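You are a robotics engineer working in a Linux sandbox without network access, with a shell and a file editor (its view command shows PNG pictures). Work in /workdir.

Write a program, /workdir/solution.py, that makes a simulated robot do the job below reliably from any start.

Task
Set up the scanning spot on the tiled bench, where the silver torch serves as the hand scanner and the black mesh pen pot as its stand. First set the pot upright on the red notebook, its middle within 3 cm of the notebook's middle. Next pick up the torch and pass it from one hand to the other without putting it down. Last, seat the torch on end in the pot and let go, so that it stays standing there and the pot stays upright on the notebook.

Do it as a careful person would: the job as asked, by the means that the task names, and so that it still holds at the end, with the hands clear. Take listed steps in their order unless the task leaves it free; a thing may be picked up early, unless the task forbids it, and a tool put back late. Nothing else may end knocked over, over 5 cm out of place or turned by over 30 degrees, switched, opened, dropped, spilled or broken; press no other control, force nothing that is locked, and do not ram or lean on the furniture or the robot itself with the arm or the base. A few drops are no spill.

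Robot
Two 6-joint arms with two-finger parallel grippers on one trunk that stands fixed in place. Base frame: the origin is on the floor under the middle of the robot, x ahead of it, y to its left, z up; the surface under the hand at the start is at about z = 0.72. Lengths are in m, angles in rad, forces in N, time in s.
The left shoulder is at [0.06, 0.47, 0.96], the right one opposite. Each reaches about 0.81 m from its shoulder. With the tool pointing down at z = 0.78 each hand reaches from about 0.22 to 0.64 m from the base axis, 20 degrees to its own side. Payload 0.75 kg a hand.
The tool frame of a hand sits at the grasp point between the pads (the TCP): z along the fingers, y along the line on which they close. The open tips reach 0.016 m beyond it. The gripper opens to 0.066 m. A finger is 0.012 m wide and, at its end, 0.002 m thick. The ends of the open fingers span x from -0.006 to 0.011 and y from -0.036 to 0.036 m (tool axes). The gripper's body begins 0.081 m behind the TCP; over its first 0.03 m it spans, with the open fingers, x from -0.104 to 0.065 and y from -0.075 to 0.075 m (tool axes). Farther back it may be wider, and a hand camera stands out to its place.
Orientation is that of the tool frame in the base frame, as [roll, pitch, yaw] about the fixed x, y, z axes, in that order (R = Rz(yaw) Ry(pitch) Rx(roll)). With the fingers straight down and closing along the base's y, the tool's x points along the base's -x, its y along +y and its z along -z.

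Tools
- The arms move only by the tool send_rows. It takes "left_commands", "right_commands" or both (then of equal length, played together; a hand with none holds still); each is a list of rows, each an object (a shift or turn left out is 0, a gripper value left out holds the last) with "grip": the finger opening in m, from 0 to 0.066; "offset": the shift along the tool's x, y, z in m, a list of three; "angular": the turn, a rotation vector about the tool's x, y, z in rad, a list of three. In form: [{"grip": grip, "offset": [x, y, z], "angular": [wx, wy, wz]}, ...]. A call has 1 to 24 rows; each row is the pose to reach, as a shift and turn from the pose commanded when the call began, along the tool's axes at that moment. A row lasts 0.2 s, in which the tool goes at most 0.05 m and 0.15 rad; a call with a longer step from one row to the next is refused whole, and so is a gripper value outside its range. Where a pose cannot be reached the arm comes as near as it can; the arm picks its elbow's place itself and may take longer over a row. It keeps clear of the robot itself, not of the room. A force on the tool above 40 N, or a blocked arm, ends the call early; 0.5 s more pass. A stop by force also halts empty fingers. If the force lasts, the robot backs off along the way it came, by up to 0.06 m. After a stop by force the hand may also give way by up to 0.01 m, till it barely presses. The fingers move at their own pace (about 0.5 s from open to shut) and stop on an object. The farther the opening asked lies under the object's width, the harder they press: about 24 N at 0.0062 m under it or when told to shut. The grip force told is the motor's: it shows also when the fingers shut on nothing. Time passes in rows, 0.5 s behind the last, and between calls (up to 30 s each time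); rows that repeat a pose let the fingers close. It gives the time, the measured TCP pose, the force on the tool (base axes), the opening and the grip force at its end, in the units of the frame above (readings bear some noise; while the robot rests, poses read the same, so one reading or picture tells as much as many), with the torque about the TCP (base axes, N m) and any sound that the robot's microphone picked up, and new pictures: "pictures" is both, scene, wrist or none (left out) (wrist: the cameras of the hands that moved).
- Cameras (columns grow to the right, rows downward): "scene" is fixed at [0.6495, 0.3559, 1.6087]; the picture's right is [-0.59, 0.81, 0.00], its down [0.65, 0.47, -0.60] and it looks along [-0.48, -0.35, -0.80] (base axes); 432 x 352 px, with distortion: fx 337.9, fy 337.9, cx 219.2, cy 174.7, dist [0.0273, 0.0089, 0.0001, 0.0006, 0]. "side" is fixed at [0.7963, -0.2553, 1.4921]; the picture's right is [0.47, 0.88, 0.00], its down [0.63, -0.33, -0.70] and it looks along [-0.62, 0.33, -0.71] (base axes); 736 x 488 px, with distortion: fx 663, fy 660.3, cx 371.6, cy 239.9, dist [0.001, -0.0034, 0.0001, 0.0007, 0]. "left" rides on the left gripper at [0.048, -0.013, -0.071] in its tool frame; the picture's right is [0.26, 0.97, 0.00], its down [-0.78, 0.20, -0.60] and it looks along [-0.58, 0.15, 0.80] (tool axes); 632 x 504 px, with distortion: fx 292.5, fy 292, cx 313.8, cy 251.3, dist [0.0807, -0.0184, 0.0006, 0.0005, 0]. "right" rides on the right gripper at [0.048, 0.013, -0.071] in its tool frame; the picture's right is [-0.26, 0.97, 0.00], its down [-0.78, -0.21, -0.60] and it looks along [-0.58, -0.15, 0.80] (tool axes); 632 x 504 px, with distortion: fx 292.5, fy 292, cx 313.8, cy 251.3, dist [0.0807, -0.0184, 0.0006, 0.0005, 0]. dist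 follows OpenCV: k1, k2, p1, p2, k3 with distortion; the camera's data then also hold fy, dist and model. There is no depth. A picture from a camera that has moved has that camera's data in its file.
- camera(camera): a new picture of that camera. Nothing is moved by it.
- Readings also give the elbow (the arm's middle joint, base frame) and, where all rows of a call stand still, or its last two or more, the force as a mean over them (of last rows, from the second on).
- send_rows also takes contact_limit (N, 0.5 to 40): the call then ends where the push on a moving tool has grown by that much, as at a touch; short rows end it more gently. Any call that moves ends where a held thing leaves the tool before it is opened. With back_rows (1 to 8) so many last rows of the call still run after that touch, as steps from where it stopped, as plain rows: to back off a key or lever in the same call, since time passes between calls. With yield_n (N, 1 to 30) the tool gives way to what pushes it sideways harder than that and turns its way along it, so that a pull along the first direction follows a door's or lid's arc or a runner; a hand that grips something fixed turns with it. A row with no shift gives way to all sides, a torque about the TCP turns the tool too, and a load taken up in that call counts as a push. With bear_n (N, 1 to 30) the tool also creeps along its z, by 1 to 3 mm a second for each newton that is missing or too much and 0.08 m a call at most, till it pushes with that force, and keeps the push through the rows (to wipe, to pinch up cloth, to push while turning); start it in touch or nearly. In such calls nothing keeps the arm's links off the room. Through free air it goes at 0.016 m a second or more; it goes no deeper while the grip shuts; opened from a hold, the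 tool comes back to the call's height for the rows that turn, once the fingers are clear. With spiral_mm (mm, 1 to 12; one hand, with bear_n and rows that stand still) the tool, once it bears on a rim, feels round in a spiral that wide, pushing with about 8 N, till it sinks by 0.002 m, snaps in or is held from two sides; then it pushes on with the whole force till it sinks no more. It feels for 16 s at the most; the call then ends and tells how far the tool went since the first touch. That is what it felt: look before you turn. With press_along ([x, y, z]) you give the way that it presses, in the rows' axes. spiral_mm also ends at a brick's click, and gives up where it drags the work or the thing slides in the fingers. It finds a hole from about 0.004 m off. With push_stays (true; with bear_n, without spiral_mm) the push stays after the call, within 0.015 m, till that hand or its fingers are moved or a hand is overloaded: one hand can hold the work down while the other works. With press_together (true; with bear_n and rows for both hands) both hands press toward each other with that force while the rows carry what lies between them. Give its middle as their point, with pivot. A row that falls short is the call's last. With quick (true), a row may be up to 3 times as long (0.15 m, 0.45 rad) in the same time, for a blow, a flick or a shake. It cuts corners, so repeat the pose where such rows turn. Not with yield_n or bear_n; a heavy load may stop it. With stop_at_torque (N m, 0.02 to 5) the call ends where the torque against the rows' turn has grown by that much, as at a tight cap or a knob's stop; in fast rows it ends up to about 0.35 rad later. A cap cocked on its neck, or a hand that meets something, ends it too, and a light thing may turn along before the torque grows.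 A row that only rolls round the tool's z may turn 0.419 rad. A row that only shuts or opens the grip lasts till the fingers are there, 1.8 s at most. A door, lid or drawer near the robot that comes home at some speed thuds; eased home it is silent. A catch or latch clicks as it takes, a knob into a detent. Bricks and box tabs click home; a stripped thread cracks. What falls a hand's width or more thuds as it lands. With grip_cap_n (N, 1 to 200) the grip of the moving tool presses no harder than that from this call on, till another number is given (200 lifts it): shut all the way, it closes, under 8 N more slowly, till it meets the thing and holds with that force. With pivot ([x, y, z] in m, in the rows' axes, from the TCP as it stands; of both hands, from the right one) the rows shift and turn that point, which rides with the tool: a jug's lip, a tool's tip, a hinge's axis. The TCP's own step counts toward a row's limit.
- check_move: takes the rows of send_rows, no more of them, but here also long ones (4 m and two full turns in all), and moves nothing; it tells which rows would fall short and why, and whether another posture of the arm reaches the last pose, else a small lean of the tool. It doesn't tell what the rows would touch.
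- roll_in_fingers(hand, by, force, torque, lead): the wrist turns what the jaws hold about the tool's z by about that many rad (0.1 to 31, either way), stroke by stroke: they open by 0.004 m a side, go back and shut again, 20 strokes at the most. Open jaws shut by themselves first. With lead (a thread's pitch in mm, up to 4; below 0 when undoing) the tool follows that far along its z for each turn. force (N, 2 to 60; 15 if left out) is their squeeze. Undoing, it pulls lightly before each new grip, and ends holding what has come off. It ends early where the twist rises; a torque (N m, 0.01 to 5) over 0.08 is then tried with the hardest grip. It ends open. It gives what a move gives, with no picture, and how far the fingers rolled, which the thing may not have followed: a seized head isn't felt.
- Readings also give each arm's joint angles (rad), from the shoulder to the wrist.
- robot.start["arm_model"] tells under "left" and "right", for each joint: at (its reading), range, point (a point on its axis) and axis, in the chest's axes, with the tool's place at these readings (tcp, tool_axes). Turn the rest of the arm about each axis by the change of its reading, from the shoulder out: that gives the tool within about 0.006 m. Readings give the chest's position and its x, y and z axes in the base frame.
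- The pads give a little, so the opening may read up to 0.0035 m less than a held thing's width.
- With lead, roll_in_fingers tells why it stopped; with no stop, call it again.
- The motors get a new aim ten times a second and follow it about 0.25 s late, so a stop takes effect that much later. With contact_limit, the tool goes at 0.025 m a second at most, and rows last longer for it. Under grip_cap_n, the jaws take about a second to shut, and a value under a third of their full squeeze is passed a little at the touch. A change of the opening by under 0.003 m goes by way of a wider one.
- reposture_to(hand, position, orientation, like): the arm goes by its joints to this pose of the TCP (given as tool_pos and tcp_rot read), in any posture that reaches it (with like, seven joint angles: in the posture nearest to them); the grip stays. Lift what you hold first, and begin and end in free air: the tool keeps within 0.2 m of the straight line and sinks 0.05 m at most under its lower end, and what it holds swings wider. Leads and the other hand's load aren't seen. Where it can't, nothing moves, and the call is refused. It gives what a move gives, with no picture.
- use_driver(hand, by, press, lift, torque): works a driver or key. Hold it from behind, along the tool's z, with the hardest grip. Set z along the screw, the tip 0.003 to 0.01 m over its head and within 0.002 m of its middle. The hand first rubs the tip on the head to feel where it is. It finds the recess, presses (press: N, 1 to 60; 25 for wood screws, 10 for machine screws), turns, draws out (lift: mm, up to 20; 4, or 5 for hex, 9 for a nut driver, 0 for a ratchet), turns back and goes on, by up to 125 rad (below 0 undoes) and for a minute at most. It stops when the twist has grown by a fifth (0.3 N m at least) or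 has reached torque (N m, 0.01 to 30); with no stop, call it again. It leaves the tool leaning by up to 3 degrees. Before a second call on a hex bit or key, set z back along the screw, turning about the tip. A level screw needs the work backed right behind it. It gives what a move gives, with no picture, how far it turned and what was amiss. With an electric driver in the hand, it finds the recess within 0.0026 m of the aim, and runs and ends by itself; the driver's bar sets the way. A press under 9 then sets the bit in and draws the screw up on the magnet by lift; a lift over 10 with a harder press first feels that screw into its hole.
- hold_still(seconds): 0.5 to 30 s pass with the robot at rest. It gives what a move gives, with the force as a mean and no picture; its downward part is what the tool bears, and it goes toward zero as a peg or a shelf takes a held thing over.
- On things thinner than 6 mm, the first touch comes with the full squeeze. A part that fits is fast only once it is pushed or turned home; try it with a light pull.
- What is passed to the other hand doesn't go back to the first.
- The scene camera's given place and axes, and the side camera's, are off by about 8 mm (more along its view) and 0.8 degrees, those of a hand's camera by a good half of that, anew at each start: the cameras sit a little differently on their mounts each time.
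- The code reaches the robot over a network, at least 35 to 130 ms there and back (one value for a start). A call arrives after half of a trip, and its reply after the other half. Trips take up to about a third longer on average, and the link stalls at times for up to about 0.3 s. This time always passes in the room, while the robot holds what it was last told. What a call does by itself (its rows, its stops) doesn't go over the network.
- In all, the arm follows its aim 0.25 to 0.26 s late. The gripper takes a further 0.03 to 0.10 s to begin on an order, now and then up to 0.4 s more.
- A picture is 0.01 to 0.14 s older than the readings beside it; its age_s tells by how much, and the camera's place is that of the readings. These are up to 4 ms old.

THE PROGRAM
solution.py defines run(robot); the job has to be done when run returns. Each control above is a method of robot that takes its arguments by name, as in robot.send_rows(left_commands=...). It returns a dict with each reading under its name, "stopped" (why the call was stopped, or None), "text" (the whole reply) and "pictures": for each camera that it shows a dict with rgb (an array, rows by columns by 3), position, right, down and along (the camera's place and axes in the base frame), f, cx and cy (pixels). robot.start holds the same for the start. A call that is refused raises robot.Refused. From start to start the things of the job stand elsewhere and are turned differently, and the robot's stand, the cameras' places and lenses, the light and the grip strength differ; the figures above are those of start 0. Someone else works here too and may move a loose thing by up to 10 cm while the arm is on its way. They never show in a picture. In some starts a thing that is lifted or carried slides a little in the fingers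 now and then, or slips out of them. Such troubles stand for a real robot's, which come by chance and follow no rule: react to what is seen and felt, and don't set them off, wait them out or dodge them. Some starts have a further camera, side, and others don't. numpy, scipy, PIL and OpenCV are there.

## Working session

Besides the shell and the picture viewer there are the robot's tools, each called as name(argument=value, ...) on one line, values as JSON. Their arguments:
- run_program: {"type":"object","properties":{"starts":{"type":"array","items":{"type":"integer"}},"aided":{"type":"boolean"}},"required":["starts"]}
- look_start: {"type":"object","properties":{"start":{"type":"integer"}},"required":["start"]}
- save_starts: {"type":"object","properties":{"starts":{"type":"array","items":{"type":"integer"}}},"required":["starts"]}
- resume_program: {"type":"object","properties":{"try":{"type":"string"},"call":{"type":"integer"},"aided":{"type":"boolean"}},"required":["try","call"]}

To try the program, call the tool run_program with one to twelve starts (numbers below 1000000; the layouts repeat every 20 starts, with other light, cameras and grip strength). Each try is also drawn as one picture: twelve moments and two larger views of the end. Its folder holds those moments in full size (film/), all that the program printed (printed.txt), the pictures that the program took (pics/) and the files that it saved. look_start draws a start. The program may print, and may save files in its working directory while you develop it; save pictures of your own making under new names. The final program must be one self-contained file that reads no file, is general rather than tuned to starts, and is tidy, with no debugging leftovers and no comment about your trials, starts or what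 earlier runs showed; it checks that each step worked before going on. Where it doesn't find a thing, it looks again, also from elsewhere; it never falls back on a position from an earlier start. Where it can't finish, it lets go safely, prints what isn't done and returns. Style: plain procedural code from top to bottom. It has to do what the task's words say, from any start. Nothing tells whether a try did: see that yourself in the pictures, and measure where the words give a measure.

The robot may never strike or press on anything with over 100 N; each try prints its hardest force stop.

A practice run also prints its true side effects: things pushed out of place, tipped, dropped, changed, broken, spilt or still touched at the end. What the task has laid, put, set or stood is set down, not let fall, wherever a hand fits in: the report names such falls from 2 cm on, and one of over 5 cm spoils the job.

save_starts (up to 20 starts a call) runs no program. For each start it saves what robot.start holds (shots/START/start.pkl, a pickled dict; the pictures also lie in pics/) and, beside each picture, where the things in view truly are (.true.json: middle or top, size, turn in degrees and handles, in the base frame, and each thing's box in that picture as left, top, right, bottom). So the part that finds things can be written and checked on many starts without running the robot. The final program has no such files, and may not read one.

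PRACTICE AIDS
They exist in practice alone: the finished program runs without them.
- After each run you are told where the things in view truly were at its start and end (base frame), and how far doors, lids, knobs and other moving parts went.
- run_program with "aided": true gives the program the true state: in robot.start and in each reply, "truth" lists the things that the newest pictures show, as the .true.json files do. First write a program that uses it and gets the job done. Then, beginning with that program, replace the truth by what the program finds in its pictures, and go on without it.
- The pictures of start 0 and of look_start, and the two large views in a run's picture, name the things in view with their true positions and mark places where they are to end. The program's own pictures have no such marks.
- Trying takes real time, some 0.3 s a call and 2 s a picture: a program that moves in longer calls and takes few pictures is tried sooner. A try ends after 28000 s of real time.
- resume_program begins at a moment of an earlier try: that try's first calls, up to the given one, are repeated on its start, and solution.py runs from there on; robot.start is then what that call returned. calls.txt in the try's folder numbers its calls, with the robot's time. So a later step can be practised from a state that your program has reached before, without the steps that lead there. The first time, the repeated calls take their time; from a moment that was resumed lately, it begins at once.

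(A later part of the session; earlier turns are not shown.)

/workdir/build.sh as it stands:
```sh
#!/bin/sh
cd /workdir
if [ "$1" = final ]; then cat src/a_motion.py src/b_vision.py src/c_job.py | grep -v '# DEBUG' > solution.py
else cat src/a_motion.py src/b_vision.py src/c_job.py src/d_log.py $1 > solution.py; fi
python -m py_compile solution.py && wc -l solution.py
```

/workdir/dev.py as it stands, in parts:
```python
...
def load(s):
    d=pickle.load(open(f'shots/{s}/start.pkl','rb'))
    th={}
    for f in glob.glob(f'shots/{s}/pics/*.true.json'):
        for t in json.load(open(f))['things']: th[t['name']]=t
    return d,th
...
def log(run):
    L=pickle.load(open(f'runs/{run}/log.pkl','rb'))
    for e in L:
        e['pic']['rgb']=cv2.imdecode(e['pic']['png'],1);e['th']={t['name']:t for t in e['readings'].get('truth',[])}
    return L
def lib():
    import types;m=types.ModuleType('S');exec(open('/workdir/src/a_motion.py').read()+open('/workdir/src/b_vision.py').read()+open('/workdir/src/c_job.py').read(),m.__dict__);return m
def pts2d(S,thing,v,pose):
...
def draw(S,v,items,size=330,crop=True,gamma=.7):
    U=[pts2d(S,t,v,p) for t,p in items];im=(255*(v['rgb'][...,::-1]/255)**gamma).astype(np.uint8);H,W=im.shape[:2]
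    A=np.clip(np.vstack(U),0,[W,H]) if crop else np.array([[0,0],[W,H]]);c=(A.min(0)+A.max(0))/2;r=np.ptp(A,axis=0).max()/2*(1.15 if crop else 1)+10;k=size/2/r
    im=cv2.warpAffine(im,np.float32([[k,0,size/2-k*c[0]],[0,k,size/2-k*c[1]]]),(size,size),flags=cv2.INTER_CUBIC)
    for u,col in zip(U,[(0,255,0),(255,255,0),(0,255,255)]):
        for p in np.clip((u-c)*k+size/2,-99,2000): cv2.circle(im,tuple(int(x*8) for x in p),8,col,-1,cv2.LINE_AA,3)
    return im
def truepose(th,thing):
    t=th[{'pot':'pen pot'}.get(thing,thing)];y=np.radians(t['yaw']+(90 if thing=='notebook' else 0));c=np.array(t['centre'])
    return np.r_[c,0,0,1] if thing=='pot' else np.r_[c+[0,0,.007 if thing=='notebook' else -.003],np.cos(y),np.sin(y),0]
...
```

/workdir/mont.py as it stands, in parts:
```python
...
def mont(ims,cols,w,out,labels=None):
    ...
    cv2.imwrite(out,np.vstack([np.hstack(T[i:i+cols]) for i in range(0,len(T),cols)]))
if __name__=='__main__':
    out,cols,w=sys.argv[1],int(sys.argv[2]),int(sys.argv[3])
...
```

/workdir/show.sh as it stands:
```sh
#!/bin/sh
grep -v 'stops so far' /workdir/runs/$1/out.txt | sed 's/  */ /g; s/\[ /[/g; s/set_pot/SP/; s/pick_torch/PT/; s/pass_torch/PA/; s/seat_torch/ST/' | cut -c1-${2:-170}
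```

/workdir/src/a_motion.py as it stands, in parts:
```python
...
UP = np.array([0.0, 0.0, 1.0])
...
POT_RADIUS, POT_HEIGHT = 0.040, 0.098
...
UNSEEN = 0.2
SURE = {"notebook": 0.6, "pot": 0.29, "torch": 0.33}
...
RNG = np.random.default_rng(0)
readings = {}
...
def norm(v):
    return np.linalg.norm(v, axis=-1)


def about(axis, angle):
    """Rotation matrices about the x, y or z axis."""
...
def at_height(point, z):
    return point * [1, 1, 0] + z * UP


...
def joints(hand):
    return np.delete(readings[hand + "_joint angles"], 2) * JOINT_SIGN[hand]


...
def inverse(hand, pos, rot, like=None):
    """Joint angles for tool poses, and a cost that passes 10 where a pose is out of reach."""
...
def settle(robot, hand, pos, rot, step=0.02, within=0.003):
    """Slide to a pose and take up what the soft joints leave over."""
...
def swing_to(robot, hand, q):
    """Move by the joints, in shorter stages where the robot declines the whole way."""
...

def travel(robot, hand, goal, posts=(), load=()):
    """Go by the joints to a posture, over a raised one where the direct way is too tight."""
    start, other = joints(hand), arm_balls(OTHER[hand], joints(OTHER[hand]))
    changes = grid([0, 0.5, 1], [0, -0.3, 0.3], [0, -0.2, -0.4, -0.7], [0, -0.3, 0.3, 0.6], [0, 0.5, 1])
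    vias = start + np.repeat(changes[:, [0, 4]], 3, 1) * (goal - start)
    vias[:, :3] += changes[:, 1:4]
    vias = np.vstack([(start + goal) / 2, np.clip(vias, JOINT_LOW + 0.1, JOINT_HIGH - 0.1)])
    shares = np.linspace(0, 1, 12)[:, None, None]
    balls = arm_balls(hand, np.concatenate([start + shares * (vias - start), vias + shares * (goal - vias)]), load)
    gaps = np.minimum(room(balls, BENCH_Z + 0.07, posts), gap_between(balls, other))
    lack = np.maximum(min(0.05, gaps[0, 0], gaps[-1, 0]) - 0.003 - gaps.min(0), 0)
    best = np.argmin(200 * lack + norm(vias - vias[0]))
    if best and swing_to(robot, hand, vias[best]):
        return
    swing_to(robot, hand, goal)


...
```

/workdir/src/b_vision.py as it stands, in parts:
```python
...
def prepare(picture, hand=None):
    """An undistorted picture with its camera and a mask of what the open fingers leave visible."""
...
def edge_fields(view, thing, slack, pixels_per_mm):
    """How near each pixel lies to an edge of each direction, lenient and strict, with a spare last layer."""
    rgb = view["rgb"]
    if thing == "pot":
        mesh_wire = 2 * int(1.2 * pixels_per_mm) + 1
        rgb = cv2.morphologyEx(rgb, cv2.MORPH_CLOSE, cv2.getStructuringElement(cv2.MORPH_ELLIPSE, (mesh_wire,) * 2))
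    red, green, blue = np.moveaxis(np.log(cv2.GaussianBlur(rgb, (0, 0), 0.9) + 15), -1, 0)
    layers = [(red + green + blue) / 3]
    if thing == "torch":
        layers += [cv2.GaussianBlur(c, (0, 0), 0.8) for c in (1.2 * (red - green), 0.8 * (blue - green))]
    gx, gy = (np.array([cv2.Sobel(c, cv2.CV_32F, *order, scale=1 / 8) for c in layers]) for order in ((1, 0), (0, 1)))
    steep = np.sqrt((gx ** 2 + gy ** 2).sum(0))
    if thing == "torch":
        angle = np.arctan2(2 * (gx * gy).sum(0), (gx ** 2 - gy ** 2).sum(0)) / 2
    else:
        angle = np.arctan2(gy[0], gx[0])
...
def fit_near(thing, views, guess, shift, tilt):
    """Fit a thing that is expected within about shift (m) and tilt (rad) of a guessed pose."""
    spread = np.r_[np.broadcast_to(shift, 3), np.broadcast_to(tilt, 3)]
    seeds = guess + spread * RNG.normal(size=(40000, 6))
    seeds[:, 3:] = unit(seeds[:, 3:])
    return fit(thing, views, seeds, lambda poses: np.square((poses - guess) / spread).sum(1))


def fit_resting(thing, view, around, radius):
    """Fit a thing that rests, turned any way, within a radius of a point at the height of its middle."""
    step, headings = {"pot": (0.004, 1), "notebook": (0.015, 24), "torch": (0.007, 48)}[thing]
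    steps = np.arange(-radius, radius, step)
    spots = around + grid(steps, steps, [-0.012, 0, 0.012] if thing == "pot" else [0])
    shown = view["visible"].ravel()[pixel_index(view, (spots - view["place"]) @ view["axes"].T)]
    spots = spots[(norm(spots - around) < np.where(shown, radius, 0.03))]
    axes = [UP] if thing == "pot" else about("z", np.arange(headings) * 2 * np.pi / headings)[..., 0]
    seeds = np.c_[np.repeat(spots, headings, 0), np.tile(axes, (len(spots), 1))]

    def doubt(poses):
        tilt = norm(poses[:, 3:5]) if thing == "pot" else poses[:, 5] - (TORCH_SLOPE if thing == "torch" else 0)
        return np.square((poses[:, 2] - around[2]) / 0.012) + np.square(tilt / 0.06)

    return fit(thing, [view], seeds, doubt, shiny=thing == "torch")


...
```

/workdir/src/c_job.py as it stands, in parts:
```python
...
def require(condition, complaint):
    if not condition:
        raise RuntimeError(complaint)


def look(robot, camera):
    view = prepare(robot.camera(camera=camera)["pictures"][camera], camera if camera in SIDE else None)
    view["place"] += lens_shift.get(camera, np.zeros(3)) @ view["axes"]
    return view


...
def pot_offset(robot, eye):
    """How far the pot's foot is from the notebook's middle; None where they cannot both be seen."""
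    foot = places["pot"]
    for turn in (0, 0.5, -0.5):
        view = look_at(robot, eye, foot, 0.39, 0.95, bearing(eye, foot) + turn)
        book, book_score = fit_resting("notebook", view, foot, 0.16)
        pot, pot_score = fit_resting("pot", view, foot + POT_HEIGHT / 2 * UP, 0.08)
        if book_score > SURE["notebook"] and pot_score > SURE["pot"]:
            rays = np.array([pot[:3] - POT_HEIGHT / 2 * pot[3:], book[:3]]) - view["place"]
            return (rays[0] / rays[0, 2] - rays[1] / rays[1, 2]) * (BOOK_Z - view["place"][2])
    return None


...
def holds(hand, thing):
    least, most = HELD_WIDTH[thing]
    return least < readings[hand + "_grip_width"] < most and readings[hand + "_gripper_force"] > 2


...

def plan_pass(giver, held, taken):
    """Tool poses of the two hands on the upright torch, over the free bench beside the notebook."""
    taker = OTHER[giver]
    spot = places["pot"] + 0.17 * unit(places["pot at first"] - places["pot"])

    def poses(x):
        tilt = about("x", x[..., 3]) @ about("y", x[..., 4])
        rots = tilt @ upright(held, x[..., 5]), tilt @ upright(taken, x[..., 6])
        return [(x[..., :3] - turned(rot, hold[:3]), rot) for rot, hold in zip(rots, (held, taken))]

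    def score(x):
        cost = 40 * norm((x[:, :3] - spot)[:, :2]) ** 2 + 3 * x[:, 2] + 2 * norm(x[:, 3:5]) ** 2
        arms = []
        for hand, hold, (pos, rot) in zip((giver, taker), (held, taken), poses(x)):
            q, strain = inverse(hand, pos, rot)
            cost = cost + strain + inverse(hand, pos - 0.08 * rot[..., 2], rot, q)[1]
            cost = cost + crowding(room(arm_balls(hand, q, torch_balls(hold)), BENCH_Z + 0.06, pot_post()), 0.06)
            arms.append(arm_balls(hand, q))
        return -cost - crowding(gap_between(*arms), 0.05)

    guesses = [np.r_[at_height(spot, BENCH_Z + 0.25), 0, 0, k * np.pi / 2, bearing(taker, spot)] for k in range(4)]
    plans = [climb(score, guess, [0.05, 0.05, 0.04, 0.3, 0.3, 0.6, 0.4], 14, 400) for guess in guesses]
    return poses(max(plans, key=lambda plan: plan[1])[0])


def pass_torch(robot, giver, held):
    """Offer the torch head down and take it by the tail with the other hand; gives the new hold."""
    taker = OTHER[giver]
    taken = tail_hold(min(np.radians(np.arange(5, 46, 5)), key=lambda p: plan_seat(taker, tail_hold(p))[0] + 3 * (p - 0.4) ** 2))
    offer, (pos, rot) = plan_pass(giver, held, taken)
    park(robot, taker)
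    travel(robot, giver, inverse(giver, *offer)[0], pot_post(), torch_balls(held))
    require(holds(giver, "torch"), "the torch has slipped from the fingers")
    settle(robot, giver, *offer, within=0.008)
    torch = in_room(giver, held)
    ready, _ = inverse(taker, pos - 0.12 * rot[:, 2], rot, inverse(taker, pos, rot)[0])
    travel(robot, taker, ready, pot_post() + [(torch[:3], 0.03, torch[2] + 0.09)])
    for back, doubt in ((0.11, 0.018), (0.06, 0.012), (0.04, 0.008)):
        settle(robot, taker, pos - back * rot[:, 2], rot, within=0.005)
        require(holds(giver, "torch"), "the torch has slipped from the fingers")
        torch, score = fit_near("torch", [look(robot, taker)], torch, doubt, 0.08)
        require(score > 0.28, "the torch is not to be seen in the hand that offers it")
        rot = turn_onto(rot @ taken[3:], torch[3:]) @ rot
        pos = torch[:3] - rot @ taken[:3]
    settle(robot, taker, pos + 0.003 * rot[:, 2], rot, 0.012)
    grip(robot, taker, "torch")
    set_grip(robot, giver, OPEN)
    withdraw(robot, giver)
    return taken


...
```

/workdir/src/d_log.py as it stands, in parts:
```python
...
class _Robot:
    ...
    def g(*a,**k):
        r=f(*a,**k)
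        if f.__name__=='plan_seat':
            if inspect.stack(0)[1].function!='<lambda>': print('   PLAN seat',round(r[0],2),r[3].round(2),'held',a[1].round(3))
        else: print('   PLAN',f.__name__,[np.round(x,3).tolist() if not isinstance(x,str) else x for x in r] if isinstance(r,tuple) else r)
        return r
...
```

```bash
cd /workdir && cat > ed.py <<'E'
def sub(f,a,b):
    p='/workdir/src/'+f;s=open(p).read();assert s.count(a)==1,(s.count(a),a);open(p,'w').write(s.replace(a,b))
E
python - <<'E'
from ed import sub
sub('b_vision.py','''    step, headings = {"pot": (0.004, 1), "notebook": (0.015, 24), "torch": (0.007, 48)}[thing]''','''    step, headings = {"pot": (0.004, 1), "notebook": (0.008, 35), "torch": (0.007, 48)}[thing]''')
sub('a_motion.py','''def travel(robot, hand, goal, posts=(), load=()):
    """Go by the joints to a posture, over a raised one where the direct way is too tight."""
''','''def plan_way(hand, goal, posts, load):
    """Postures that lead to a goal, over a raised one where the direct way is too tight."""
''')
sub('a_motion.py','''    vias = np.vstack([(start''','''    vias[:, 2] = np.maximum(vias[:, 2], 1.1)  # A stretched elbow makes the force reading leap.
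    vias = np.vstack([(start''')
sub('a_motion.py','''    if best and swing_to(robot, hand, vias[best]):
        return
    swing_to(robot, hand, goal)
''','''    return [vias[best], goal] if best else [goal]


def travel(robot, hand, goal, posts=(), load=()):
    """Go to a posture, clear of the posts and the other arm; after a stop the way is planned anew."""
    for _ in range(2):
        if not any(swing_to(robot, hand, q) for q in plan_way(hand, goal, posts, load)):
            break
''')
sub('c_job.py','''def plan_pass(giver''','''def peering(pos, rot, back):
    """A tool pose drawn back from a hold on the tail and nodded, so that its camera sees more of the torch."""
    return pos - back * rot[..., 2], rot @ about("y", 5 * (back - 0.04))


def plan_pass(giver''')
sub('c_job.py','''            cost = cost + strain + inverse(hand, pos - 0.08 * rot[..., 2], rot, q)[1]
''','''            drawn_back = peering(pos, rot, 0.12) if hand == taker else (pos - 0.08 * rot[..., 2], rot)
            cost = cost + strain + inverse(hand, *drawn_back, q)[1]
''')
sub('c_job.py','''    ready, _ = inverse(taker, pos - 0.12 * rot[:, 2], rot, inverse(taker, pos, rot)[0])''','''    ready, _ = inverse(taker, *peering(pos, rot, 0.13), inverse(taker, pos, rot)[0])''')
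sub('c_job.py','''    for back, doubt in ((0.11, 0.018), (0.06, 0.012), (0.04, 0.008)):
        settle(robot, taker, pos - back * rot[:, 2], rot, within=0.005)
        require(holds(giver, "torch"), "the torch has slipped from the fingers")
        torch, score = fit_near("torch", [look(robot, taker)], torch, doubt, 0.08)
        require(score > 0.28, "the torch is not to be seen in the hand that offers it")
''','''    for back, doubt, enough in ((0.12, 0.018, SURE["torch"]), (0.075, 0.008, UNSEEN), (0.04, 0.005, UNSEEN)):
        settle(robot, taker, *peering(pos, rot, back), within=0.005)
        require(holds(giver, "torch"), "the torch has slipped from the fingers")
        torch, score = fit_near("torch", [look(robot, taker)], torch, doubt, 7 * doubt)
        require(score > enough, "the torch is not to be seen in the hand that offers it")
''')
E
cat > t14.py <<'E'
from dev import *
import sys
S=lib();ims=[];lab=[]
for run in sorted(glob.glob('runs/010_*')+glob.glob('runs/009_*')):
    L=log(run[5:])
    for i,e in enumerate(L):
        if 'pot_offset' not in e['tag']: continue
        v=S.prepare(e['pic'],e['cam']);v['place'],v['axes']=e['fits'][-1][3:5]
        t=truepose(e['th'],'pot');g=t+np.r_[S.RNG.normal(size=2)*.012,0,0,0,0];g[2]=.782
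        p,s=S.fit_near('pot',[v],g,[.03,.03,.012],.15);o=e['fits'][-1]
        b,sb=S.fit_resting('notebook',v,S.at_height(g[:3],.733),.16)
        def off(pot,book):
            rays=np.array([pot[:3]-.049*pot[3:],book[:3]])-v['place'];return ((rays[0]/rays[0,2]-rays[1]/rays[1,2])*(.733-v['place'][2])*1000)[:2].round()
        print(run[5:],i,'tilt',e['th']['pen pot']['tilt'],f'{o[2]:.2f} {s:.2f} {sb:.2f}',p[3:5].round(2),off(o[1],e['fits'][0][1]),off(p,b),((t-truepose(e['th'],'notebook'))[:2]*1000).round())
        if e['th']['pen pot']['tilt']>10: ims.append(draw(S,v,[('pot',p)],240));lab.append(f'{run[-2:]} {i} {s:.2f}')
mont(ims,4,240,'v/a.png',lab)
E
python t14.py
```

```text
009_start22 16 tilt 5 0.39 0.39 0.82 [-0.12  0.05] [18.  3.] [20.  2.] [11.  9.]
009_start22 17 tilt 7 0.37 0.39 0.80 [-0.12  0.02] [-1. 14.] [5. 9.] [-4. 15.]
009_start22 18 tilt 7 0.41 0.41 0.82 [-0.17 -0.01] [10.  2.] [9. 7.] [2. 7.]
009_start22 19 tilt 0 0.59 0.59 0.87 [-0.05  0.04] [2. 5.] [1. 5.] [4. 5.]
009_start22 32 tilt 0 0.50 0.50 0.81 [-0.04  0.01] [2. 6.] [2. 6.] [4. 5.]
009_start23 8 tilt 6 0.29 0.31 0.82 [-0.05  0.07] [ 7. -1.] [ 6. -1.] [-4.  6.]
009_start23 9 tilt 0 0.35 0.35 0.87 [0.02 0.07] [-3.  4.] [-2.  4.] [-2.  6.]
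009_start23 22 tilt 0 0.32 0.35 0.83 [-0.01  0.12] [-1.  5.] [ 5. -3.] [-2.  6.]
009_start24 16 tilt 4 0.59 0.60 0.69 [0.02 0.01] [29. 11.] [28. 10.] [28. 15.]
009_start24 17 tilt 4 0.59 0.59 0.70 [ 0.02 -0.  ] [ 3. -3.] [ 3. -3.] [2. 0.]
009_start24 18 tilt 0 0.63 0.63 0.68 [-0.   -0.07] [ 3. -6.] [ 3. -6.] [ 2. -2.]
009_start24 31 tilt 0 0.50 0.50 0.68 [-0.08 -0.01] [-0. -6.] [ 1. -6.] [ 2. -2.]
009_start27 8 tilt 3 0.40 0.40 0.84 [-0.01 -0.04] [ 0. 19.] [-0. 19.] [-10.  22.]
009_start27 9 tilt 6 0.41 0.41 0.85 [-0.11 -0.02] [ 5. 11.] [ 5. 11.] [-3. 10.]
009_start27 10 tilt 0 0.51 0.51 0.86 [ 0.   -0.02] [-6. 11.] [-6. 11.] [-9. 10.]
009_start27 23 tilt 0 0.44 0.44 0.79 [-0.01 -0.03] [-6. 12.] [-6. 12.] [-8. 10.]
009_start28 8 tilt 10 0.49 0.49 0.81 [-0.08 -0.2 ] [25. 18.] [25. 19.] [24. 20.]
009_start28 9 tilt 12 0.46 0.47 0.83 [-0.11 -0.21] [ 7. 10.] [8. 9.] [6. 9.]
009_start28 10 tilt 0 0.50 0.50 0.83 [-0.09 -0.02] [-6.  4.] [-6.  4.] [-2.  7.]
009_start28 23 tilt 0 0.45 0.45 0.77 [-0.08 -0.03] [-5.  4.] [-5.  4.] [-1.  8.]
009_start29 16 tilt 3 0.63 0.64 0.81 [-0.07  0.06] [18. 13.] [18. 12.] [18.  8.]
009_start29 17 tilt 4 0.61 0.61 0.82 [-0.07  0.04] [ 6. -4.] [ 6. -4.] [  5. -10.]
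009_start29 18 tilt 0 0.63 0.63 0.79 [-0.06 -0.  ] [ 4. -6.] [ 4. -6.] [  5. -12.]
009_start29 30 tilt 0 0.58 0.58 0.88 [-0.04 -0.02] [  2. -11.] [  2. -11.] [  5. -12.]
009_start29 43 tilt 0 0.50 0.51 0.84 [-0.05 -0.03] [  4. -11.] [  3. -11.] [  5. -12.]
010_start30 8 tilt 5 0.37 0.36 0.83 [-0.06  0.11] [-3. -4.] [-3. -5.] [-9.  4.]
010_start30 9 tilt 0 0.59 0.58 0.90 [0.01 0.04] [-5. -2.] [-5. -3.] [-7.  2.]
010_start30 22 tilt 0 0.52 0.52 0.86 [0.   0.04] [-5. -3.] [-4. -3.] [-7.  2.]
010_start31 8 tilt 2 0.37 0.37 0.86 [-0.08  0.03] [16.  1.] [16.  1.] [10.  3.]
010_start31 9 tilt 3 0.34 0.34 0.85 [-0.11  0.01] [6. 8.] [6. 8.] [-2. 10.]
010_start31 10 tilt 0 0.51 0.52 0.90 [-0.04 -0.01] [ 2. 11.] [ 2. 11.] [ 0. 10.]
010_start31 23 tilt 0 0.48 0.47 0.81 [-0.05  0.  ] [ 42. -18.] [ 2. 11.] [ 0. 11.]
010_start33 8 tilt 2 0.24 0.25 0.80 [-0.11 -0.04] [10.  5.] [11.  6.] [10. 11.]
010_start33 9 tilt 3 0.31 0.33 0.74 [-0.12 -0.01] [15.  7.] [17.  6.] [10. 11.]
010_start33 10 tilt 6 0.26 0.28 0.84 [-0.19 -0.05] [8. 7.] [4. 9.] [ 1. 14.]
010_start33 11 tilt 6 0.39 0.39 0.74 [-0.15 -0.05] [10. 11.] [10. 11.] [ 1. 14.]
010_start33 12 tilt 6 0.25 0.28 0.83 [-0.2  -0.05] [3. 3.] [1. 5.] [-2.  9.]
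010_start33 13 tilt 6 0.31 0.37 0.75 [-0.17 -0.06] [-6.  7.] [2. 7.] [-3. 10.]
010_start33 14 tilt 0 0.36 0.37 0.88 [-0.06 -0.04] [-2.  6.] [-2.  6.] [ 0. 11.]
010_start33 27 tilt 0 0.37 0.37 0.83 [-0.06 -0.04] [-1.  5.] [-1.  5.] [-1. 11.]
010_start34 15 tilt 1 0.37 0.39 0.77 [-0.02  0.1 ] [ -7. -28.] [ -5. -30.] [-11. -22.]
010_start34 16 tilt 4 0.37 0.37 0.77 [-0.06  0.03] [ 6. 11.] [ 6. 11.] [-1. 14.]
010_start34 17 tilt 0 0.47 0.46 0.74 [-0.02  0.08] [8. 4.] [8. 4.] [ 4. 10.]
010_start34 33 tilt 0 0.46 0.44 0.77 [-0.02  0.1 ] [8. 4.] [8. 4.] [ 4. 10.]
010_start36 8 tilt 9 0.44 0.44 0.88 [-0.13 -0.06] [23. 10.] [23. 10.] [11. 15.]
010_start36 9 tilt 11 0.39 0.39 0.88 [-0.1  -0.12] [0. 8.] [0. 8.] [-10.  13.]
010_start36 10 tilt 0 0.53 0.53 0.89 [-0.06  0.04] [-10.   5.] [-10.   5.] [-11.   9.]
010_start36 23 tilt 0 0.48 0.48 0.82 [-0.05  0.03] [-11.   5.] [-11.   6.] [-11.   9.]
010_start37 8 tilt 19 0.21 0.30 0.82 [-0.15 -0.28] [27. 40.] [23. 46.] [11. 37.]
010_start37 9 tilt 19 0.23 0.30 0.80 [-0.14 -0.25] [31. 50.] [28. 50.] [11. 37.]
010_start37 10 tilt 19 0.31 0.44 0.83 [-0.07 -0.29] [17. 35.] [19. 44.] [11. 37.]
010_start37 11 tilt 21 0.24 0.28 0.85 [-0.03 -0.16] [10. 10.] [14. 10.] [-1.  7.]
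010_start37 12 tilt 21 0.21 0.27 0.84 [-0.17 -0.28] [17. 19.] [16. 22.] [-1.  7.]
010_start37 13 tilt 21 0.27 0.45 0.87 [-0.04 -0.34] [6. 8.] [ 7. 12.] [-1.  7.]
010_start37 14 tilt 0 0.50 0.50 0.87 [-0.02 -0.  ] [-12.  16.] [-12.  16.] [-13.  16.]
010_start37 27 tilt 0 0.43 0.43 0.78 [-0.   -0.01] [-12.  16.] [-12.  16.] [-13.  16.]
```

View /workdir/v/a.png

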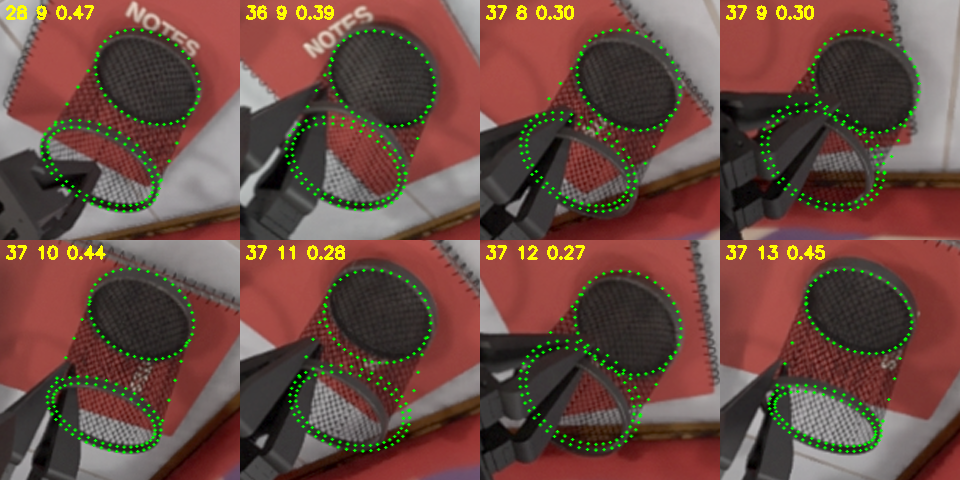

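```bash
cd /workdir && cat > t15.py <<'E'
from dev import *
import sys,types
from multiprocessing import Pool
src=open('src/a_motion.py').read()+open('src/b_vision.py').read()
V=[]
for s in (src,src.replace('layers = [(red + green + blue) / 3]','layers = [red if thing == "pot" else (red + green + blue) / 3]')):
    m=types.ModuleType('S');exec(s,m.__dict__);V.append(m)
def job(run):
    cv2.setNumThreads(1);out=[]
    for i,e in enumerate(log(run[5:])):
        f=[f for f in e['fits'] if f[0]=='pot']
        if not f or e['th']['pen pot']['tilt']>0 or i%2: continue
        v=V[0].prepare(e['pic'],e['cam'] if e['cam'] in V[0].SIDE else None);v['place'],v['axes']=f[0][3:5]
        t=truepose(e['th'],'pot');r=[]
        for S in V:
            p,s=S.fit_resting('pot',v,t[:3],.06);r+=[s,np.linalg.norm(p[:3]-f[0][1][:3])*1000]
            r+=[S.fit_resting('pot',v,t[:3]+[0,.16*(1 if i%4 else -1),0],.1)[1]]
        out.append((e['cam'] in S.SIDE,t[2]>.778,r))
    return out
if __name__=='__main__':
    O=sum(Pool(2).map(job,sorted(glob.glob('runs/010_*')+glob.glob('runs/009_*'))),[])
    for w in(0,1):
        for b in(0,1):
            A=np.array([r for a,c,r in O if a==w and c==b])
            if len(A): print('wrist',w,'onbook',b,len(A));print(np.percentile(A,[0,10,50,90,100],axis=0).round(2))
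E
OMP_NUM_THREADS=1 python t15.py
```

```text
wrist 0 onbook 0 16
[[ 0.58  0.06  0.09  0.57  0.04  0.1 ]
 [ 0.6   0.14  0.12  0.6   0.17  0.12]
 [ 0.69  2.28  0.19  0.68  1.73  0.19]
 [ 0.75  9.91  0.25  0.75 10.09  0.25]
 [ 0.78 11.39  0.28  0.78 12.01  0.3 ]]
wrist 0 onbook 1 1
[[ 0.62 13.61  0.32  0.66  8.41  0.3 ]
 [ 0.62 13.61  0.32  0.66  8.41  0.3 ]
 [ 0.62 13.61  0.32  0.66  8.41  0.3 ]
 [ 0.62 13.61  0.32  0.66  8.41  0.3 ]
 [ 0.62 13.61  0.32  0.66  8.41  0.3 ]]
wrist 1 onbook 0 17
[[0.3  0.01 0.15 0.33 0.01 0.13]
 [0.39 0.02 0.17 0.38 0.08 0.17]
 [0.49 0.14 0.2  0.48 0.4  0.2 ]
 [0.53 0.62 0.24 0.53 0.84 0.24]
 [0.69 0.78 0.35 0.69 1.72 0.34]]
wrist 1 onbook 1 36
[[0.34 0.01 0.16 0.47 0.08 0.16]
 [0.4  0.02 0.17 0.5  0.34 0.17]
 [0.46 0.08 0.19 0.54 0.94 0.19]
 [0.55 0.4  0.21 0.63 2.39 0.21]
 [0.63 9.26 0.23 0.68 6.85 0.22]]
```

```bash
cd /workdir && python - <<'E'
from ed import sub
sub('b_vision.py','layers = [(red + green + blue) / 3]','layers = [red if thing == "pot" else (red + green + blue) / 3]')
sub('c_job.py','''        pot, pot_score = fit_resting("pot", view, foot + POT_HEIGHT / 2 * UP, 0.08)
''','''        pot, pot_score = fit_near("pot", [view], np.r_[foot + POT_HEIGHT / 2 * UP, UP], [0.03, 0.03, 0.012], 0.15)
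''')
E
python t14.py | awk '{print $1,$2,$4,$5,$6}' | sort -k5 -n | head -8; ./build.sh
```

```text
010_start37 8 19 0.21 0.33
010_start33 8 2 0.24 0.34
009_start23 8 6 0.29 0.37
010_start33 10 6 0.26 0.37
010_start33 9 3 0.31 0.37
010_start37 12 21 0.21 0.37
010_start33 12 6 0.25 0.38
010_start37 11 21 0.24 0.38
976 solution.py
```

run_program(starts=[34,38,39,46,57,55], aided=true)

```text
start 34: the program ran to its end; ended at 172 s after 118 calls; force stops 0; side effects: none; picture: runs/011_start34/film.png
truly, at the start (base frame, m): pen pot middle [0.327, -0.144, 0.769], turned -146.0 degrees; notebook middle [0.483, 0.097, 0.726], turned 116.0 degrees; torch middle [0.631, 0.243, 0.742], turned 101.0 degrees; low wooden cupboard middle [0.237, -1.173, 0.95], turned -135.0 degrees
truly, at the end (base frame, m): pen pot middle [0.472, 0.093, 0.782], turned -120.0 degrees; notebook middle [0.483, 0.097, 0.726], turned 116.0 degrees; torch middle [0.476, 0.093, 0.819], turned -57.0 degrees; low wooden cupboard middle [0.237, -1.173, 0.95], turned -135.0 degrees; striped cushion middle [0.582, -0.309, 0.75]; marker pen middle [0.677, 0.356, 0.729], turned -45.0 degrees
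truly, parts that move: first lid wing of the open box turns from 90 (shut) to 0 (open) degrees: 6 at the start, 6 to 6 on the way, 6 at the end; first side wall of the open box turns from 90 (shut) to 0 (open) degrees: 90 at the start, 90 to 90 on the way, 90 at the end; first front ear of the open box turns from 90 (shut) to 0 (open) degrees: 90 at the start, 90 to 90 on the way, 90 at the end; first back ear of the open box turns from 90 (shut) to 0 (open) degrees: 90 at the start, 90 to 90 on the way, 90 at the end; lid of the open box turns from 90 (shut) to -10 (open) degrees: -8 at the start, -8 to -8 on the way, -8 at the end; front wall of the open box turns from 90 (shut) to 0 (open) degrees: 90 at the start, 90 to 90 on the way, 90 at the end; back wall of the open box turns from 90 (shut) to 0 (open) degrees: 90 at the start, 90 to 90 on the way, 90 at the end; tuck flap of the open box turns from 90 (shut) to 0 (open) degrees: 4 at the start, 4 to 4 on the way, 4 at the end
Trying again: the pot is not where it was.
Done.

start 38: the program ran to its end; ended at 165 s after 114 calls; force stops 0; side effects: none; picture: runs/011_start38/film.png
truly, at the start (base frame, m): pen pot middle [0.234, -0.31, 0.769], turned 126.0 degrees; notebook middle [0.417, -0.016, 0.726], turned -126.0 degrees; torch middle [0.545, 0.074, 0.742], turned 139.0 degrees; low wooden cupboard middle [0.272, -1.208, 0.95], turned -135.0 degrees; marker pen middle [0.633, 0.166, 0.729], turned -45.0 degrees; striped cushion middle [0.618, -0.344, 0.75]
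truly, at the end (base frame, m): pen pot middle [0.42, -0.016, 0.782], turned 138.0 degrees; notebook middle [0.417, -0.015, 0.726], turned -126.0 degrees; torch middle [0.412, -0.007, 0.819], turned -71.0 degrees; low wooden cupboard middle [0.272, -1.208, 0.95], turned -135.0 degrees; striped cushion middle [0.618, -0.344, 0.75]
truly, parts that move: first lid wing of the open box turns from 90 (shut) to 0 (open) degrees: 6 at the start, 6 to 6 on the way, 6 at the end; first side wall of the open box turns from 90 (shut) to 0 (open) degrees: 90 at the start, 90 to 90 on the way, 90 at the end; first back ear of the second blank turns from 90 (shut) to 0 (open) degrees: -0 at the start, -0 to -0 on the way, -0 at the end; first side wall of the second blank turns from 90 (shut) to 0 (open) degrees: -0 at the start, -0 to -0 on the way, -0 at the end
Done.

start 39: the program ran to its end; ended at 144 s after 103 calls; force stops 0; side effects: none; picture: runs/011_start39/film.png
truly, at the start (base frame, m): pen pot middle [0.322, -0.168, 0.769], turned 48.0 degrees; notebook middle [0.4, -0.031, 0.726], turned 56.0 degrees; torch middle [0.523, 0.136, 0.742], turned -44.0 degrees; low wooden cupboard middle [0.202, -1.208, 0.95], turned -135.0 degrees; marker pen middle [0.598, 0.202, 0.729], turned -45.0 degrees; striped cushion middle [0.547, -0.344, 0.75]
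truly, at the end (base frame, m): pen pot middle [0.398, -0.027, 0.782], turned 43.0 degrees; notebook middle [0.4, -0.031, 0.726], turned 55.0 degrees; torch middle [0.395, -0.02, 0.819], turned -155.0 degrees; low wooden cupboard middle [0.202, -1.208, 0.95], turned -135.0 degrees; striped cushion middle [0.547, -0.344, 0.75]; marker pen middle [0.598, 0.202, 0.729], turned -45.0 degrees
truly, parts that move: first side wall of the open box turns from 90 (shut) to 0 (open) degrees: 90 at the start, 90 to 90 on the way, 90 at the end; first front ear of the open box turns from 90 (shut) to 0 (open) degrees: 90 at the start, 90 to 90 on the way, 90 at the end; rim fold of the open box turns from 90 (shut) to 0 (open) degrees: 90 at the start, 90 to 90 on the way, 90 at the end; front wall of the open box turns from 90 (shut) to 0 (open) degrees: 90 at the start, 90 to 90 on the way, 90 at the end; back wall of the open box turns from 90 (shut) to 0 (open) degrees: 90 at the start, 90 to 90 on the way, 90 at the end; first side wall of the second blank turns from 90 (shut) to 0 (open) degrees: -0 at the start, -0 to -0 on the way, -0 at the end
Done.

start 46: the program ran to its end; ended at 165 s after 117 calls; force stops 0; side effects: none; picture: runs/011_start46/film.png
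truly, at the start (base frame, m): pen pot middle [0.33, -0.078, 0.769], turned -175.0 degrees; notebook middle [0.536, 0.147, 0.726], turned -112.0 degrees; torch middle [0.716, 0.23, 0.742], turned -69.0 degrees; low wooden cupboard middle [0.237, -1.173, 0.95], turned -135.0 degrees; striped cushion middle [0.582, -0.309, 0.75]
truly, at the end (base frame, m): pen pot middle [0.528, 0.14, 0.782], turned -154.0 degrees; notebook middle [0.536, 0.147, 0.726], turned -112.0 degrees; torch middle [0.529, 0.145, 0.819], turned -83.0 degrees; low wooden cupboard middle [0.237, -1.173, 0.95], turned -135.0 degrees; striped cushion middle [0.582, -0.309, 0.75]
truly, parts that move: first lid wing of the open box turns from 90 (shut) to 0 (open) degrees: 6 at the start, 6 to 6 on the way, 6 at the end; first side wall of the open box turns from 90 (shut) to 0 (open) degrees: 90 at the start, 90 to 90 on the way, 90 at the end; first back ear of the open box turns from 90 (shut) to 0 (open) degrees: 90 at the start, 90 to 90 on the way, 90 at the end; tuck flap of the open box turns from 90 (shut) to 0 (open) degrees: 4 at the start, 4 to 4 on the way, 4 at the end; lid of the open box turns from 90 (shut) to -10 (open) degrees: -8 at the start, -8 to -8 on the way, -8 at the end; rim fold of the open box turns from 90 (shut) to 0 (open) degrees: 90 at the start, 90 to 90 on the way, 90 at the end; locking flap of the open box turns from 90 (shut) to 0 (open) degrees: 90 at the start, 90 to 90 on the way, 90 at the end; front wall of the open box turns from 90 (shut) to 0 (open) degrees: 90 at the start, 90 to 90 on the way, 90 at the end
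Trying again: the pot is not where it was.
Done.

start 57: the program ran to its end; ended at 187 s after 122 calls; force stops 0; side effects: none; picture: runs/011_start57/film.png
truly, at the start (base frame, m): pen pot middle [0.326, -0.168, 0.769], turned -113.0 degrees; notebook middle [0.349, 0.132, 0.726], turned -82.0 degrees; torch middle [0.299, 0.383, 0.742], turned -110.0 degrees; low wooden cupboard middle [1.047, -0.712, 0.95], turned -90.0 degrees; marker pen middle [0.33, 0.493, 0.729], turned 0.0 degrees; striped cushion middle [0.68, 0.144, 0.75]
truly, at the end (base frame, m): pen pot middle [0.343, 0.123, 0.782], turned -132.0 degrees; notebook middle [0.349, 0.132, 0.726], turned -82.0 degrees; torch middle [0.341, 0.13, 0.819], turned -52.0 degrees; low wooden cupboard middle [1.047, -0.712, 0.95], turned -90.0 degrees; marker pen middle [0.33, 0.493, 0.729], turned 0.0 degrees
truly, parts that move: first lid wing of the open box turns from 90 (shut) to 0 (open) degrees: 6 at the start, 6 to 6 on the way, 6 at the end; first side wall of the open box turns from 90 (shut) to 0 (open) degrees: 90 at the start, 90 to 90 on the way, 90 at the end
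Trying again: the right hand has missed the torch.
Done.

start 55: the program ran to its end; ended at 195 s after 134 calls; force stops 0; side effects: none; picture: runs/011_start55/film.png
truly, at the start (base frame, m): pen pot middle [0.317, -0.293, 0.769], turned 21.0 degrees; notebook middle [0.489, -0.003, 0.726], turned 165.0 degrees; torch middle [0.708, 0.161, 0.742], turned 139.0 degrees; low wooden cupboard middle [0.272, -1.208, 0.95], turned -135.0 degrees; striped cushion middle [0.618, -0.344, 0.75]
truly, at the end (base frame, m): pen pot middle [0.482, 0.003, 0.782], turned 46.0 degrees; notebook middle [0.489, -0.003, 0.726], turned 165.0 degrees; torch middle [0.483, 0.007, 0.819], turned -83.0 degrees; low wooden cupboard middle [0.272, -1.208, 0.95], turned -135.0 degrees; striped cushion middle [0.618, -0.344, 0.75]
truly, parts that move: first lid wing of the open box turns from 90 (shut) to 0 (open) degrees: 6 at the start, 6 to 6 on the way, 6 at the end; first side wall of the open box turns from 90 (shut) to 0 (open) degrees: 90 at the start, 90 to 90 on the way, 90 at the end; lid of the open box turns from 90 (shut) to -10 (open) degrees: -8 at the start, -8 to -8 on the way, -8 at the end; rim fold of the open box turns from 90 (shut) to 0 (open) degrees: 90 at the start, 90 to 90 on the way, 90 at the end; locking flap of the open box turns from 90 (shut) to 0 (open) degrees: 90 at the start, 90 to 90 on the way, 90 at the end; back wall of the open box turns from 90 (shut) to 0 (open) degrees: 90 at the start, 90 to 90 on the way, 90 at the end; first front ear of the open box turns from 90 (shut) to 0 (open) degrees: 90 at the start, 90 to 90 on the way, 90 at the end; tuck flap of the open box turns from 90 (shut) to 0 (open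) degrees: 4 at the start, 4 to 4 on the way, 4 at the end
Trying again: the right hand has missed the torch.
Done.
```

```bash
cd /workdir && for s in 57 55; do ./show.sh 011_start$s 130 | sed 's/ p\[[^]]*\]t[0-9]*//' | grep -B15 -A14 'missed' | grep -v 'travel\|refused'; echo; done; for s in 34 38 39 46; do ./show.sh 011_start$s | grep 'PA torch\|PA>grip'| sed 's/ p\[[^]]*\]t[0-9]*//'; done
```

```text
 107.6 PA>settle rows r [263 -168 1037] g65.6 F[10 9 3] t[306 -64 947]t102 
 FIT #16 right PA torch 0.46 [309 -65 952] [-0.01 -0.22 -0.98] err [3 -1 5]
 109.9 PA>settle rows r [275 -119 1034] g65.6 F[-6 -10 -2] t[306 -65 947]t102 
 110.9 PA>settle rows r [276 -113 1029] g65.6 F[-7 -11 0] t[306 -65 947]t102 
 FIT #17 right PA torch 0.42 [310 -67 952] [-0.01 -0.23 -0.97] err [4 -2 5]
 112.4 PA>settle rows r [276 -110 1029] g65.6 F[-7 -9 1] t[306 -65 947]t102 
 113.4 PA>settle rows r [279 -107 1030] g65.6 F[-3 -6 0] t[306 -65 947]t102 
 114.2 PA>settle rows r [279 -106 1030] g65.6 F[-5 -6 1] t[306 -65 948]t102 
 FIT #18 right PA torch 0.43 [312 -69 949] [0. -0.21 -0.98] err [6 -4 1]
 115.5 PA>settle rows r [281 -105 1028] g65.6 F[-4 -8 0] t[306 -65 948]t102 
 116.4 PA>settle rows r [282 -101 1027] g65.6 F[-6 -10 0] t[306 -65 948]t102 
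 117.3 PA>settle rows r [285 -101 1025] g65.6 F[-8 -9 0] t[306 -65 948]t102 
 118.9 PA>grip rows r [286 -100 1026] g0.3 F[-5 -6 1] t[306 -65 948]t102 
 120.5 PA>grip rows r [286 -100 1026] g66.0 F[-5 -5 0] t[306 -65 948]t102 
Trying again: the right hand has missed the torch.
 122.4 withdraw rows r [255 -154 1069] g66.0 F[8 12 1] t[306 -65 948]t102 
 125.3 settle rows l [311 -67 986] g25.6 F[5 -6 -12] t[305 -61 997]t100 
 126.5 settle rows l [308 -67 1001] g25.6 F[2 -3 -13] t[302 -61 1012]t101 
 131.7 PA>settle rows l [305 -70 931] g25.6 F[-6 8 2] t[300 -63 942]t101 
 132.7 PA>settle rows l [308 -71 934] g25.6 F[-3 7 -2] t[302 -64 945]t101 
 135.9 PA>settle rows r [256 -170 1039] g66.0 F[7 9 4] t[302 -65 946]t102 
 FIT #19 right PA torch 0.47 [305 -65 949] [-0.01 -0.22 -0.97] err [3 0 2]
 138.2 PA>settle rows r [270 -118 1028] g66.0 F[-6 -11 -2] t[303 -65 947]t102 
 FIT #20 right PA torch 0.42 [304 -63 953] [0. -0.21 -0.98] err [1 2 6]
 140.1 PA>settle rows r [286 -83 1026] g66.0 F[-2 0 6] t[303 -65 948]t102 
 141.1 PA>settle rows r [288 -85 1019] g66.0 F[0 2 8] t[303 -65 948]t102 

 119.4 PA>settle rows r [296 -226 1091] g66.1 F[8 5 6] t[346 -137 1018]t83 
 FIT #17 right PA torch 0.46 [349 -139 1011] [-0. 0.17 -0.99] err [3 -2 -7]
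 121.4 PA>settle rows r [295 -213 1084] g66.1 F[2 4 6] t[346 -137 1019]t83 
 122.2 PA>settle rows r [295 -213 1083] g66.1 F[1 3 6] t[346 -137 1019]t83 
 123.0 PA>settle rows r [295 -212 1084] g66.1 F[-1 1 6] t[346 -137 1019]t84 
 FIT #18 right PA torch 0.41 [343 -138 1012] [-0.03 0.15 -0.99] err [-3 -1 -7]
 124.3 PA>settle rows r [295 -212 1085] g66.1 F[-2 1 5] t[345 -137 1020]t84 
 125.2 PA>settle rows r [295 -210 1085] g66.1 F[-3 2 6] t[345 -137 1020]t84 
 125.9 PA>settle rows r [296 -209 1083] g66.1 F[-2 -1 4] t[345 -137 1020]t84 
 FIT #19 right PA torch 0.43 [342 -136 1013] [-0.04 0.14 -0.99] err [-3 1 -7]
 127.2 PA>settle rows r [295 -207 1084] g66.1 F[-1 -1 0] t[345 -136 1020]t84 
 128.0 PA>settle rows r [296 -206 1083] g66.1 F[-1 -1 0] t[345 -136 1021]t84 
 128.9 PA>settle rows r [297 -205 1082] g66.1 F[-2 -3 -2] t[345 -136 1021]t84 
 130.5 PA>grip rows r [297 -205 1082] g0.1 F[0 -5 -1] t[345 -136 1021]t84 
 132.1 PA>grip rows r [297 -204 1082] g65.8 F[-2 -5 -2] t[345 -136 1022]t84 
Trying again: the right hand has missed the torch.
 133.8 withdraw rows r [250 -253 1113] g65.8 F[9 8 5] t[345 -136 1022]t84 
 138.7 PA>settle rows l [373 -129 1007] g31.7 F[-11 13 0] t[350 -139 1015]t83 
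 139.7 PA>settle rows l [374 -128 1011] g31.7 F[-8 10 -1] t[351 -138 1019]t83 
 142.9 PA>settle rows r [296 -225 1099] g65.8 F[8 9 5] t[351 -138 1020]t84 
 FIT #20 right PA torch 0.46 [354 -141 1013] [0.04 0.17 -0.98] err [3 -3 -7]
 145.0 PA>settle rows r [297 -215 1088] g65.8 F[2 -2 9] t[351 -138 1021]t84 
 146.7 PA>settle rows r [297 -200 1066] g65.8 F[2 -3 8] t[351 -138 1022]t84 
 FIT #21 right PA torch 0.40 [350 -134 1019] [0.02 0.16 -0.99] err [-1 4 -3]
 148.6 PA>settle rows r [318 -172 1066] g65.8 F[-8 -10 2] t[352 -138 1022]t84 
 149.6 PA>settle rows r [320 -170 1072] g65.8 F[-6 -10 2] t[352 -138 1022]t84 
 FIT #22 right PA torch 0.41 [347 -133 1019] [0. 0.15 -0.99] err [-5 5 -3]

 FIT #23 right PA torch 0.37 [378 -50 922] [0.16 0.22 -0.96] err [-13 7 10]
 FIT #24 right PA torch 0.36 [369 -40 927] [0.12 0.22 -0.97] err [-22 16 16]
 FIT #25 right PA torch 0.29 [371 -37 928] [0.11 0.21 -0.97] err [-20 19 17]
 130.5 PA>grip rows r [368 -48 978] g26.0 F[-4 -7 5] t[390 -56 910]t86 
 FIT #17 right PA torch 0.42 [292 -160 970] [-0.03 0.11 -0.99] err [0 -10 13]
 FIT #18 right PA torch 0.40 [299 -163 967] [-0.01 0.1 -0.99] err [8 -13 9]
 FIT #19 right PA torch 0.40 [312 -172 956] [-0. 0.07 -1. ] err [21 -22 -3]
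 120.0 PA>grip rows r [316 -173 1008] g26.1 F[-7 -6 6] t[293 -150 961]t87 
 FIT #17 right PA torch 0.51 [286 -172 961] [-0.06 -0.02 -1. ] err [4 4 10]
 FIT #18 right PA torch 0.40 [286 -177 959] [-0.06 -0.03 -1. ] err [4 -1 6]
 FIT #19 right PA torch 0.39 [287 -179 961] [-0.07 -0.02 -1. ] err [5 -3 7]
 99.5 PA>grip rows r [287 -176 1013] g25.7 F[13 5 0] t[282 -176 956]t94 
 FIT #28 right PA torch 0.51 [395 7 933] [0.05 0.36 -0.93] err [-10 -3 8]
 FIT #29 right PA torch 0.41 [393 11 932] [0.05 0.38 -0.92] err [-12 1 7]
 FIT #30 right PA torch 0.38 [393 15 926] [0.04 0.37 -0.93] err [-12 5 1]
 123.0 PA>grip rows r [394 -1 976] g26.4 F[2 -2 7] t[408 12 925]t75 
```

```bash
cd /workdir && cat > t16.py <<'E'
from dev import *
import sys
S=lib()
for run in sorted(sum([glob.glob(f'runs/{a}*') for a in sys.argv[1:]],[])):
    out=[]
    for i,e in enumerate(pickle.load(open(run+'/log.pkl','rb'))):
        if e['tag']=='pass_torch':
            S.readings.update(e['readings']);out.append(S.joints(e['cam']))
    print(run[5:],out[0][:3].round(2),' '.join(str(q[3:].round(2)) for q in out).replace('  ',' '))
E
python t16.py 011 010; grep -h TEXT runs/011_start55/out.txt | head
```

```text
010_start30 [ 0.12 -0.18  2.52] [-1.52 -1.21 0.9 ] [-1.38 -1.11 0.86] [-1.3 -1.08 0.81]
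010_start31 [ 0.67 -0.48  2.58] [-0.98 -0.45 0.86] [-0.74 -0.48 0.65] [-0.66 -0.52 0.58]
010_start33 [ 0.84 -0.46  2.58] [ 0.09 -0.39 0.04] [ 0.14 -0.46 -0.02] [ 0.14 -0.36 -0.02]
010_start34 [ 0.89 -0.17  2.42] [-0.04 -0.42 0.1 ] [ 0.09 -0.39 -0.08] [ 0.18 -0.44 -0.2 ] [-0.04 -0.43 0.1 ] [ 0.18 -0.46 -0.21] [ 0.18 -0.52 -0.18]
010_start36 [ 0.74 -0.25  2.58] [-0.67 -0.65 0.51] [-0.59 -0.7  0.45] [-0.62 -0.59 0.5 ]
010_start37 [ 0.86 -0.35  2.56] [-0.6 -0.44 0.48] [-0.17 -0.51 -0. ] [-0.17 -0.39 -0.01]
011_start34 [ 0.79 -0.16  2.49] [-0.43 -0.44 0.39] [-0.05 -1.01 0.02] [-0.  -1.19 0.03]
011_start38 [ 0.86 -0.74  2.48] [ 0.16 0.46 -0.1 ] [0.01 0.01 0.09] [ 0.04 -0.5  0.04]
011_start39 [0.21 0.36 1.42] [ 0.78 1.89 -2.1 ] [ 0.97 1.86 -2.1 ] [ 1.1  1.85 -2.16]
011_start46 [0.88 0.   2.37] [-0.25 -0.43 0.23] [-0.22 -0.86 0.27] [-0.11 -1.11 0.24]
011_start55 [ 0.7  -0.62  2.34] [ 0.43 0.43 -0.19] [-0.43 0.08 0.64] [-0.86 0.06 1.07] [ 0.43 0.43 -0.23] [ 0.51 -0.34 -0.35] [ 0.34 -0.63 -0.17]
011_start57 [ 0.88 -0.44  2.32] [ 0.45 0.43 -0.54] [ 0.46 0.1 -0.59] [ 1.05 0.07 -1.19] [ 0.36 0.41 -0.44] [-0.2  0.09 0.09] [-0.06 -0.27 -0.06]
```

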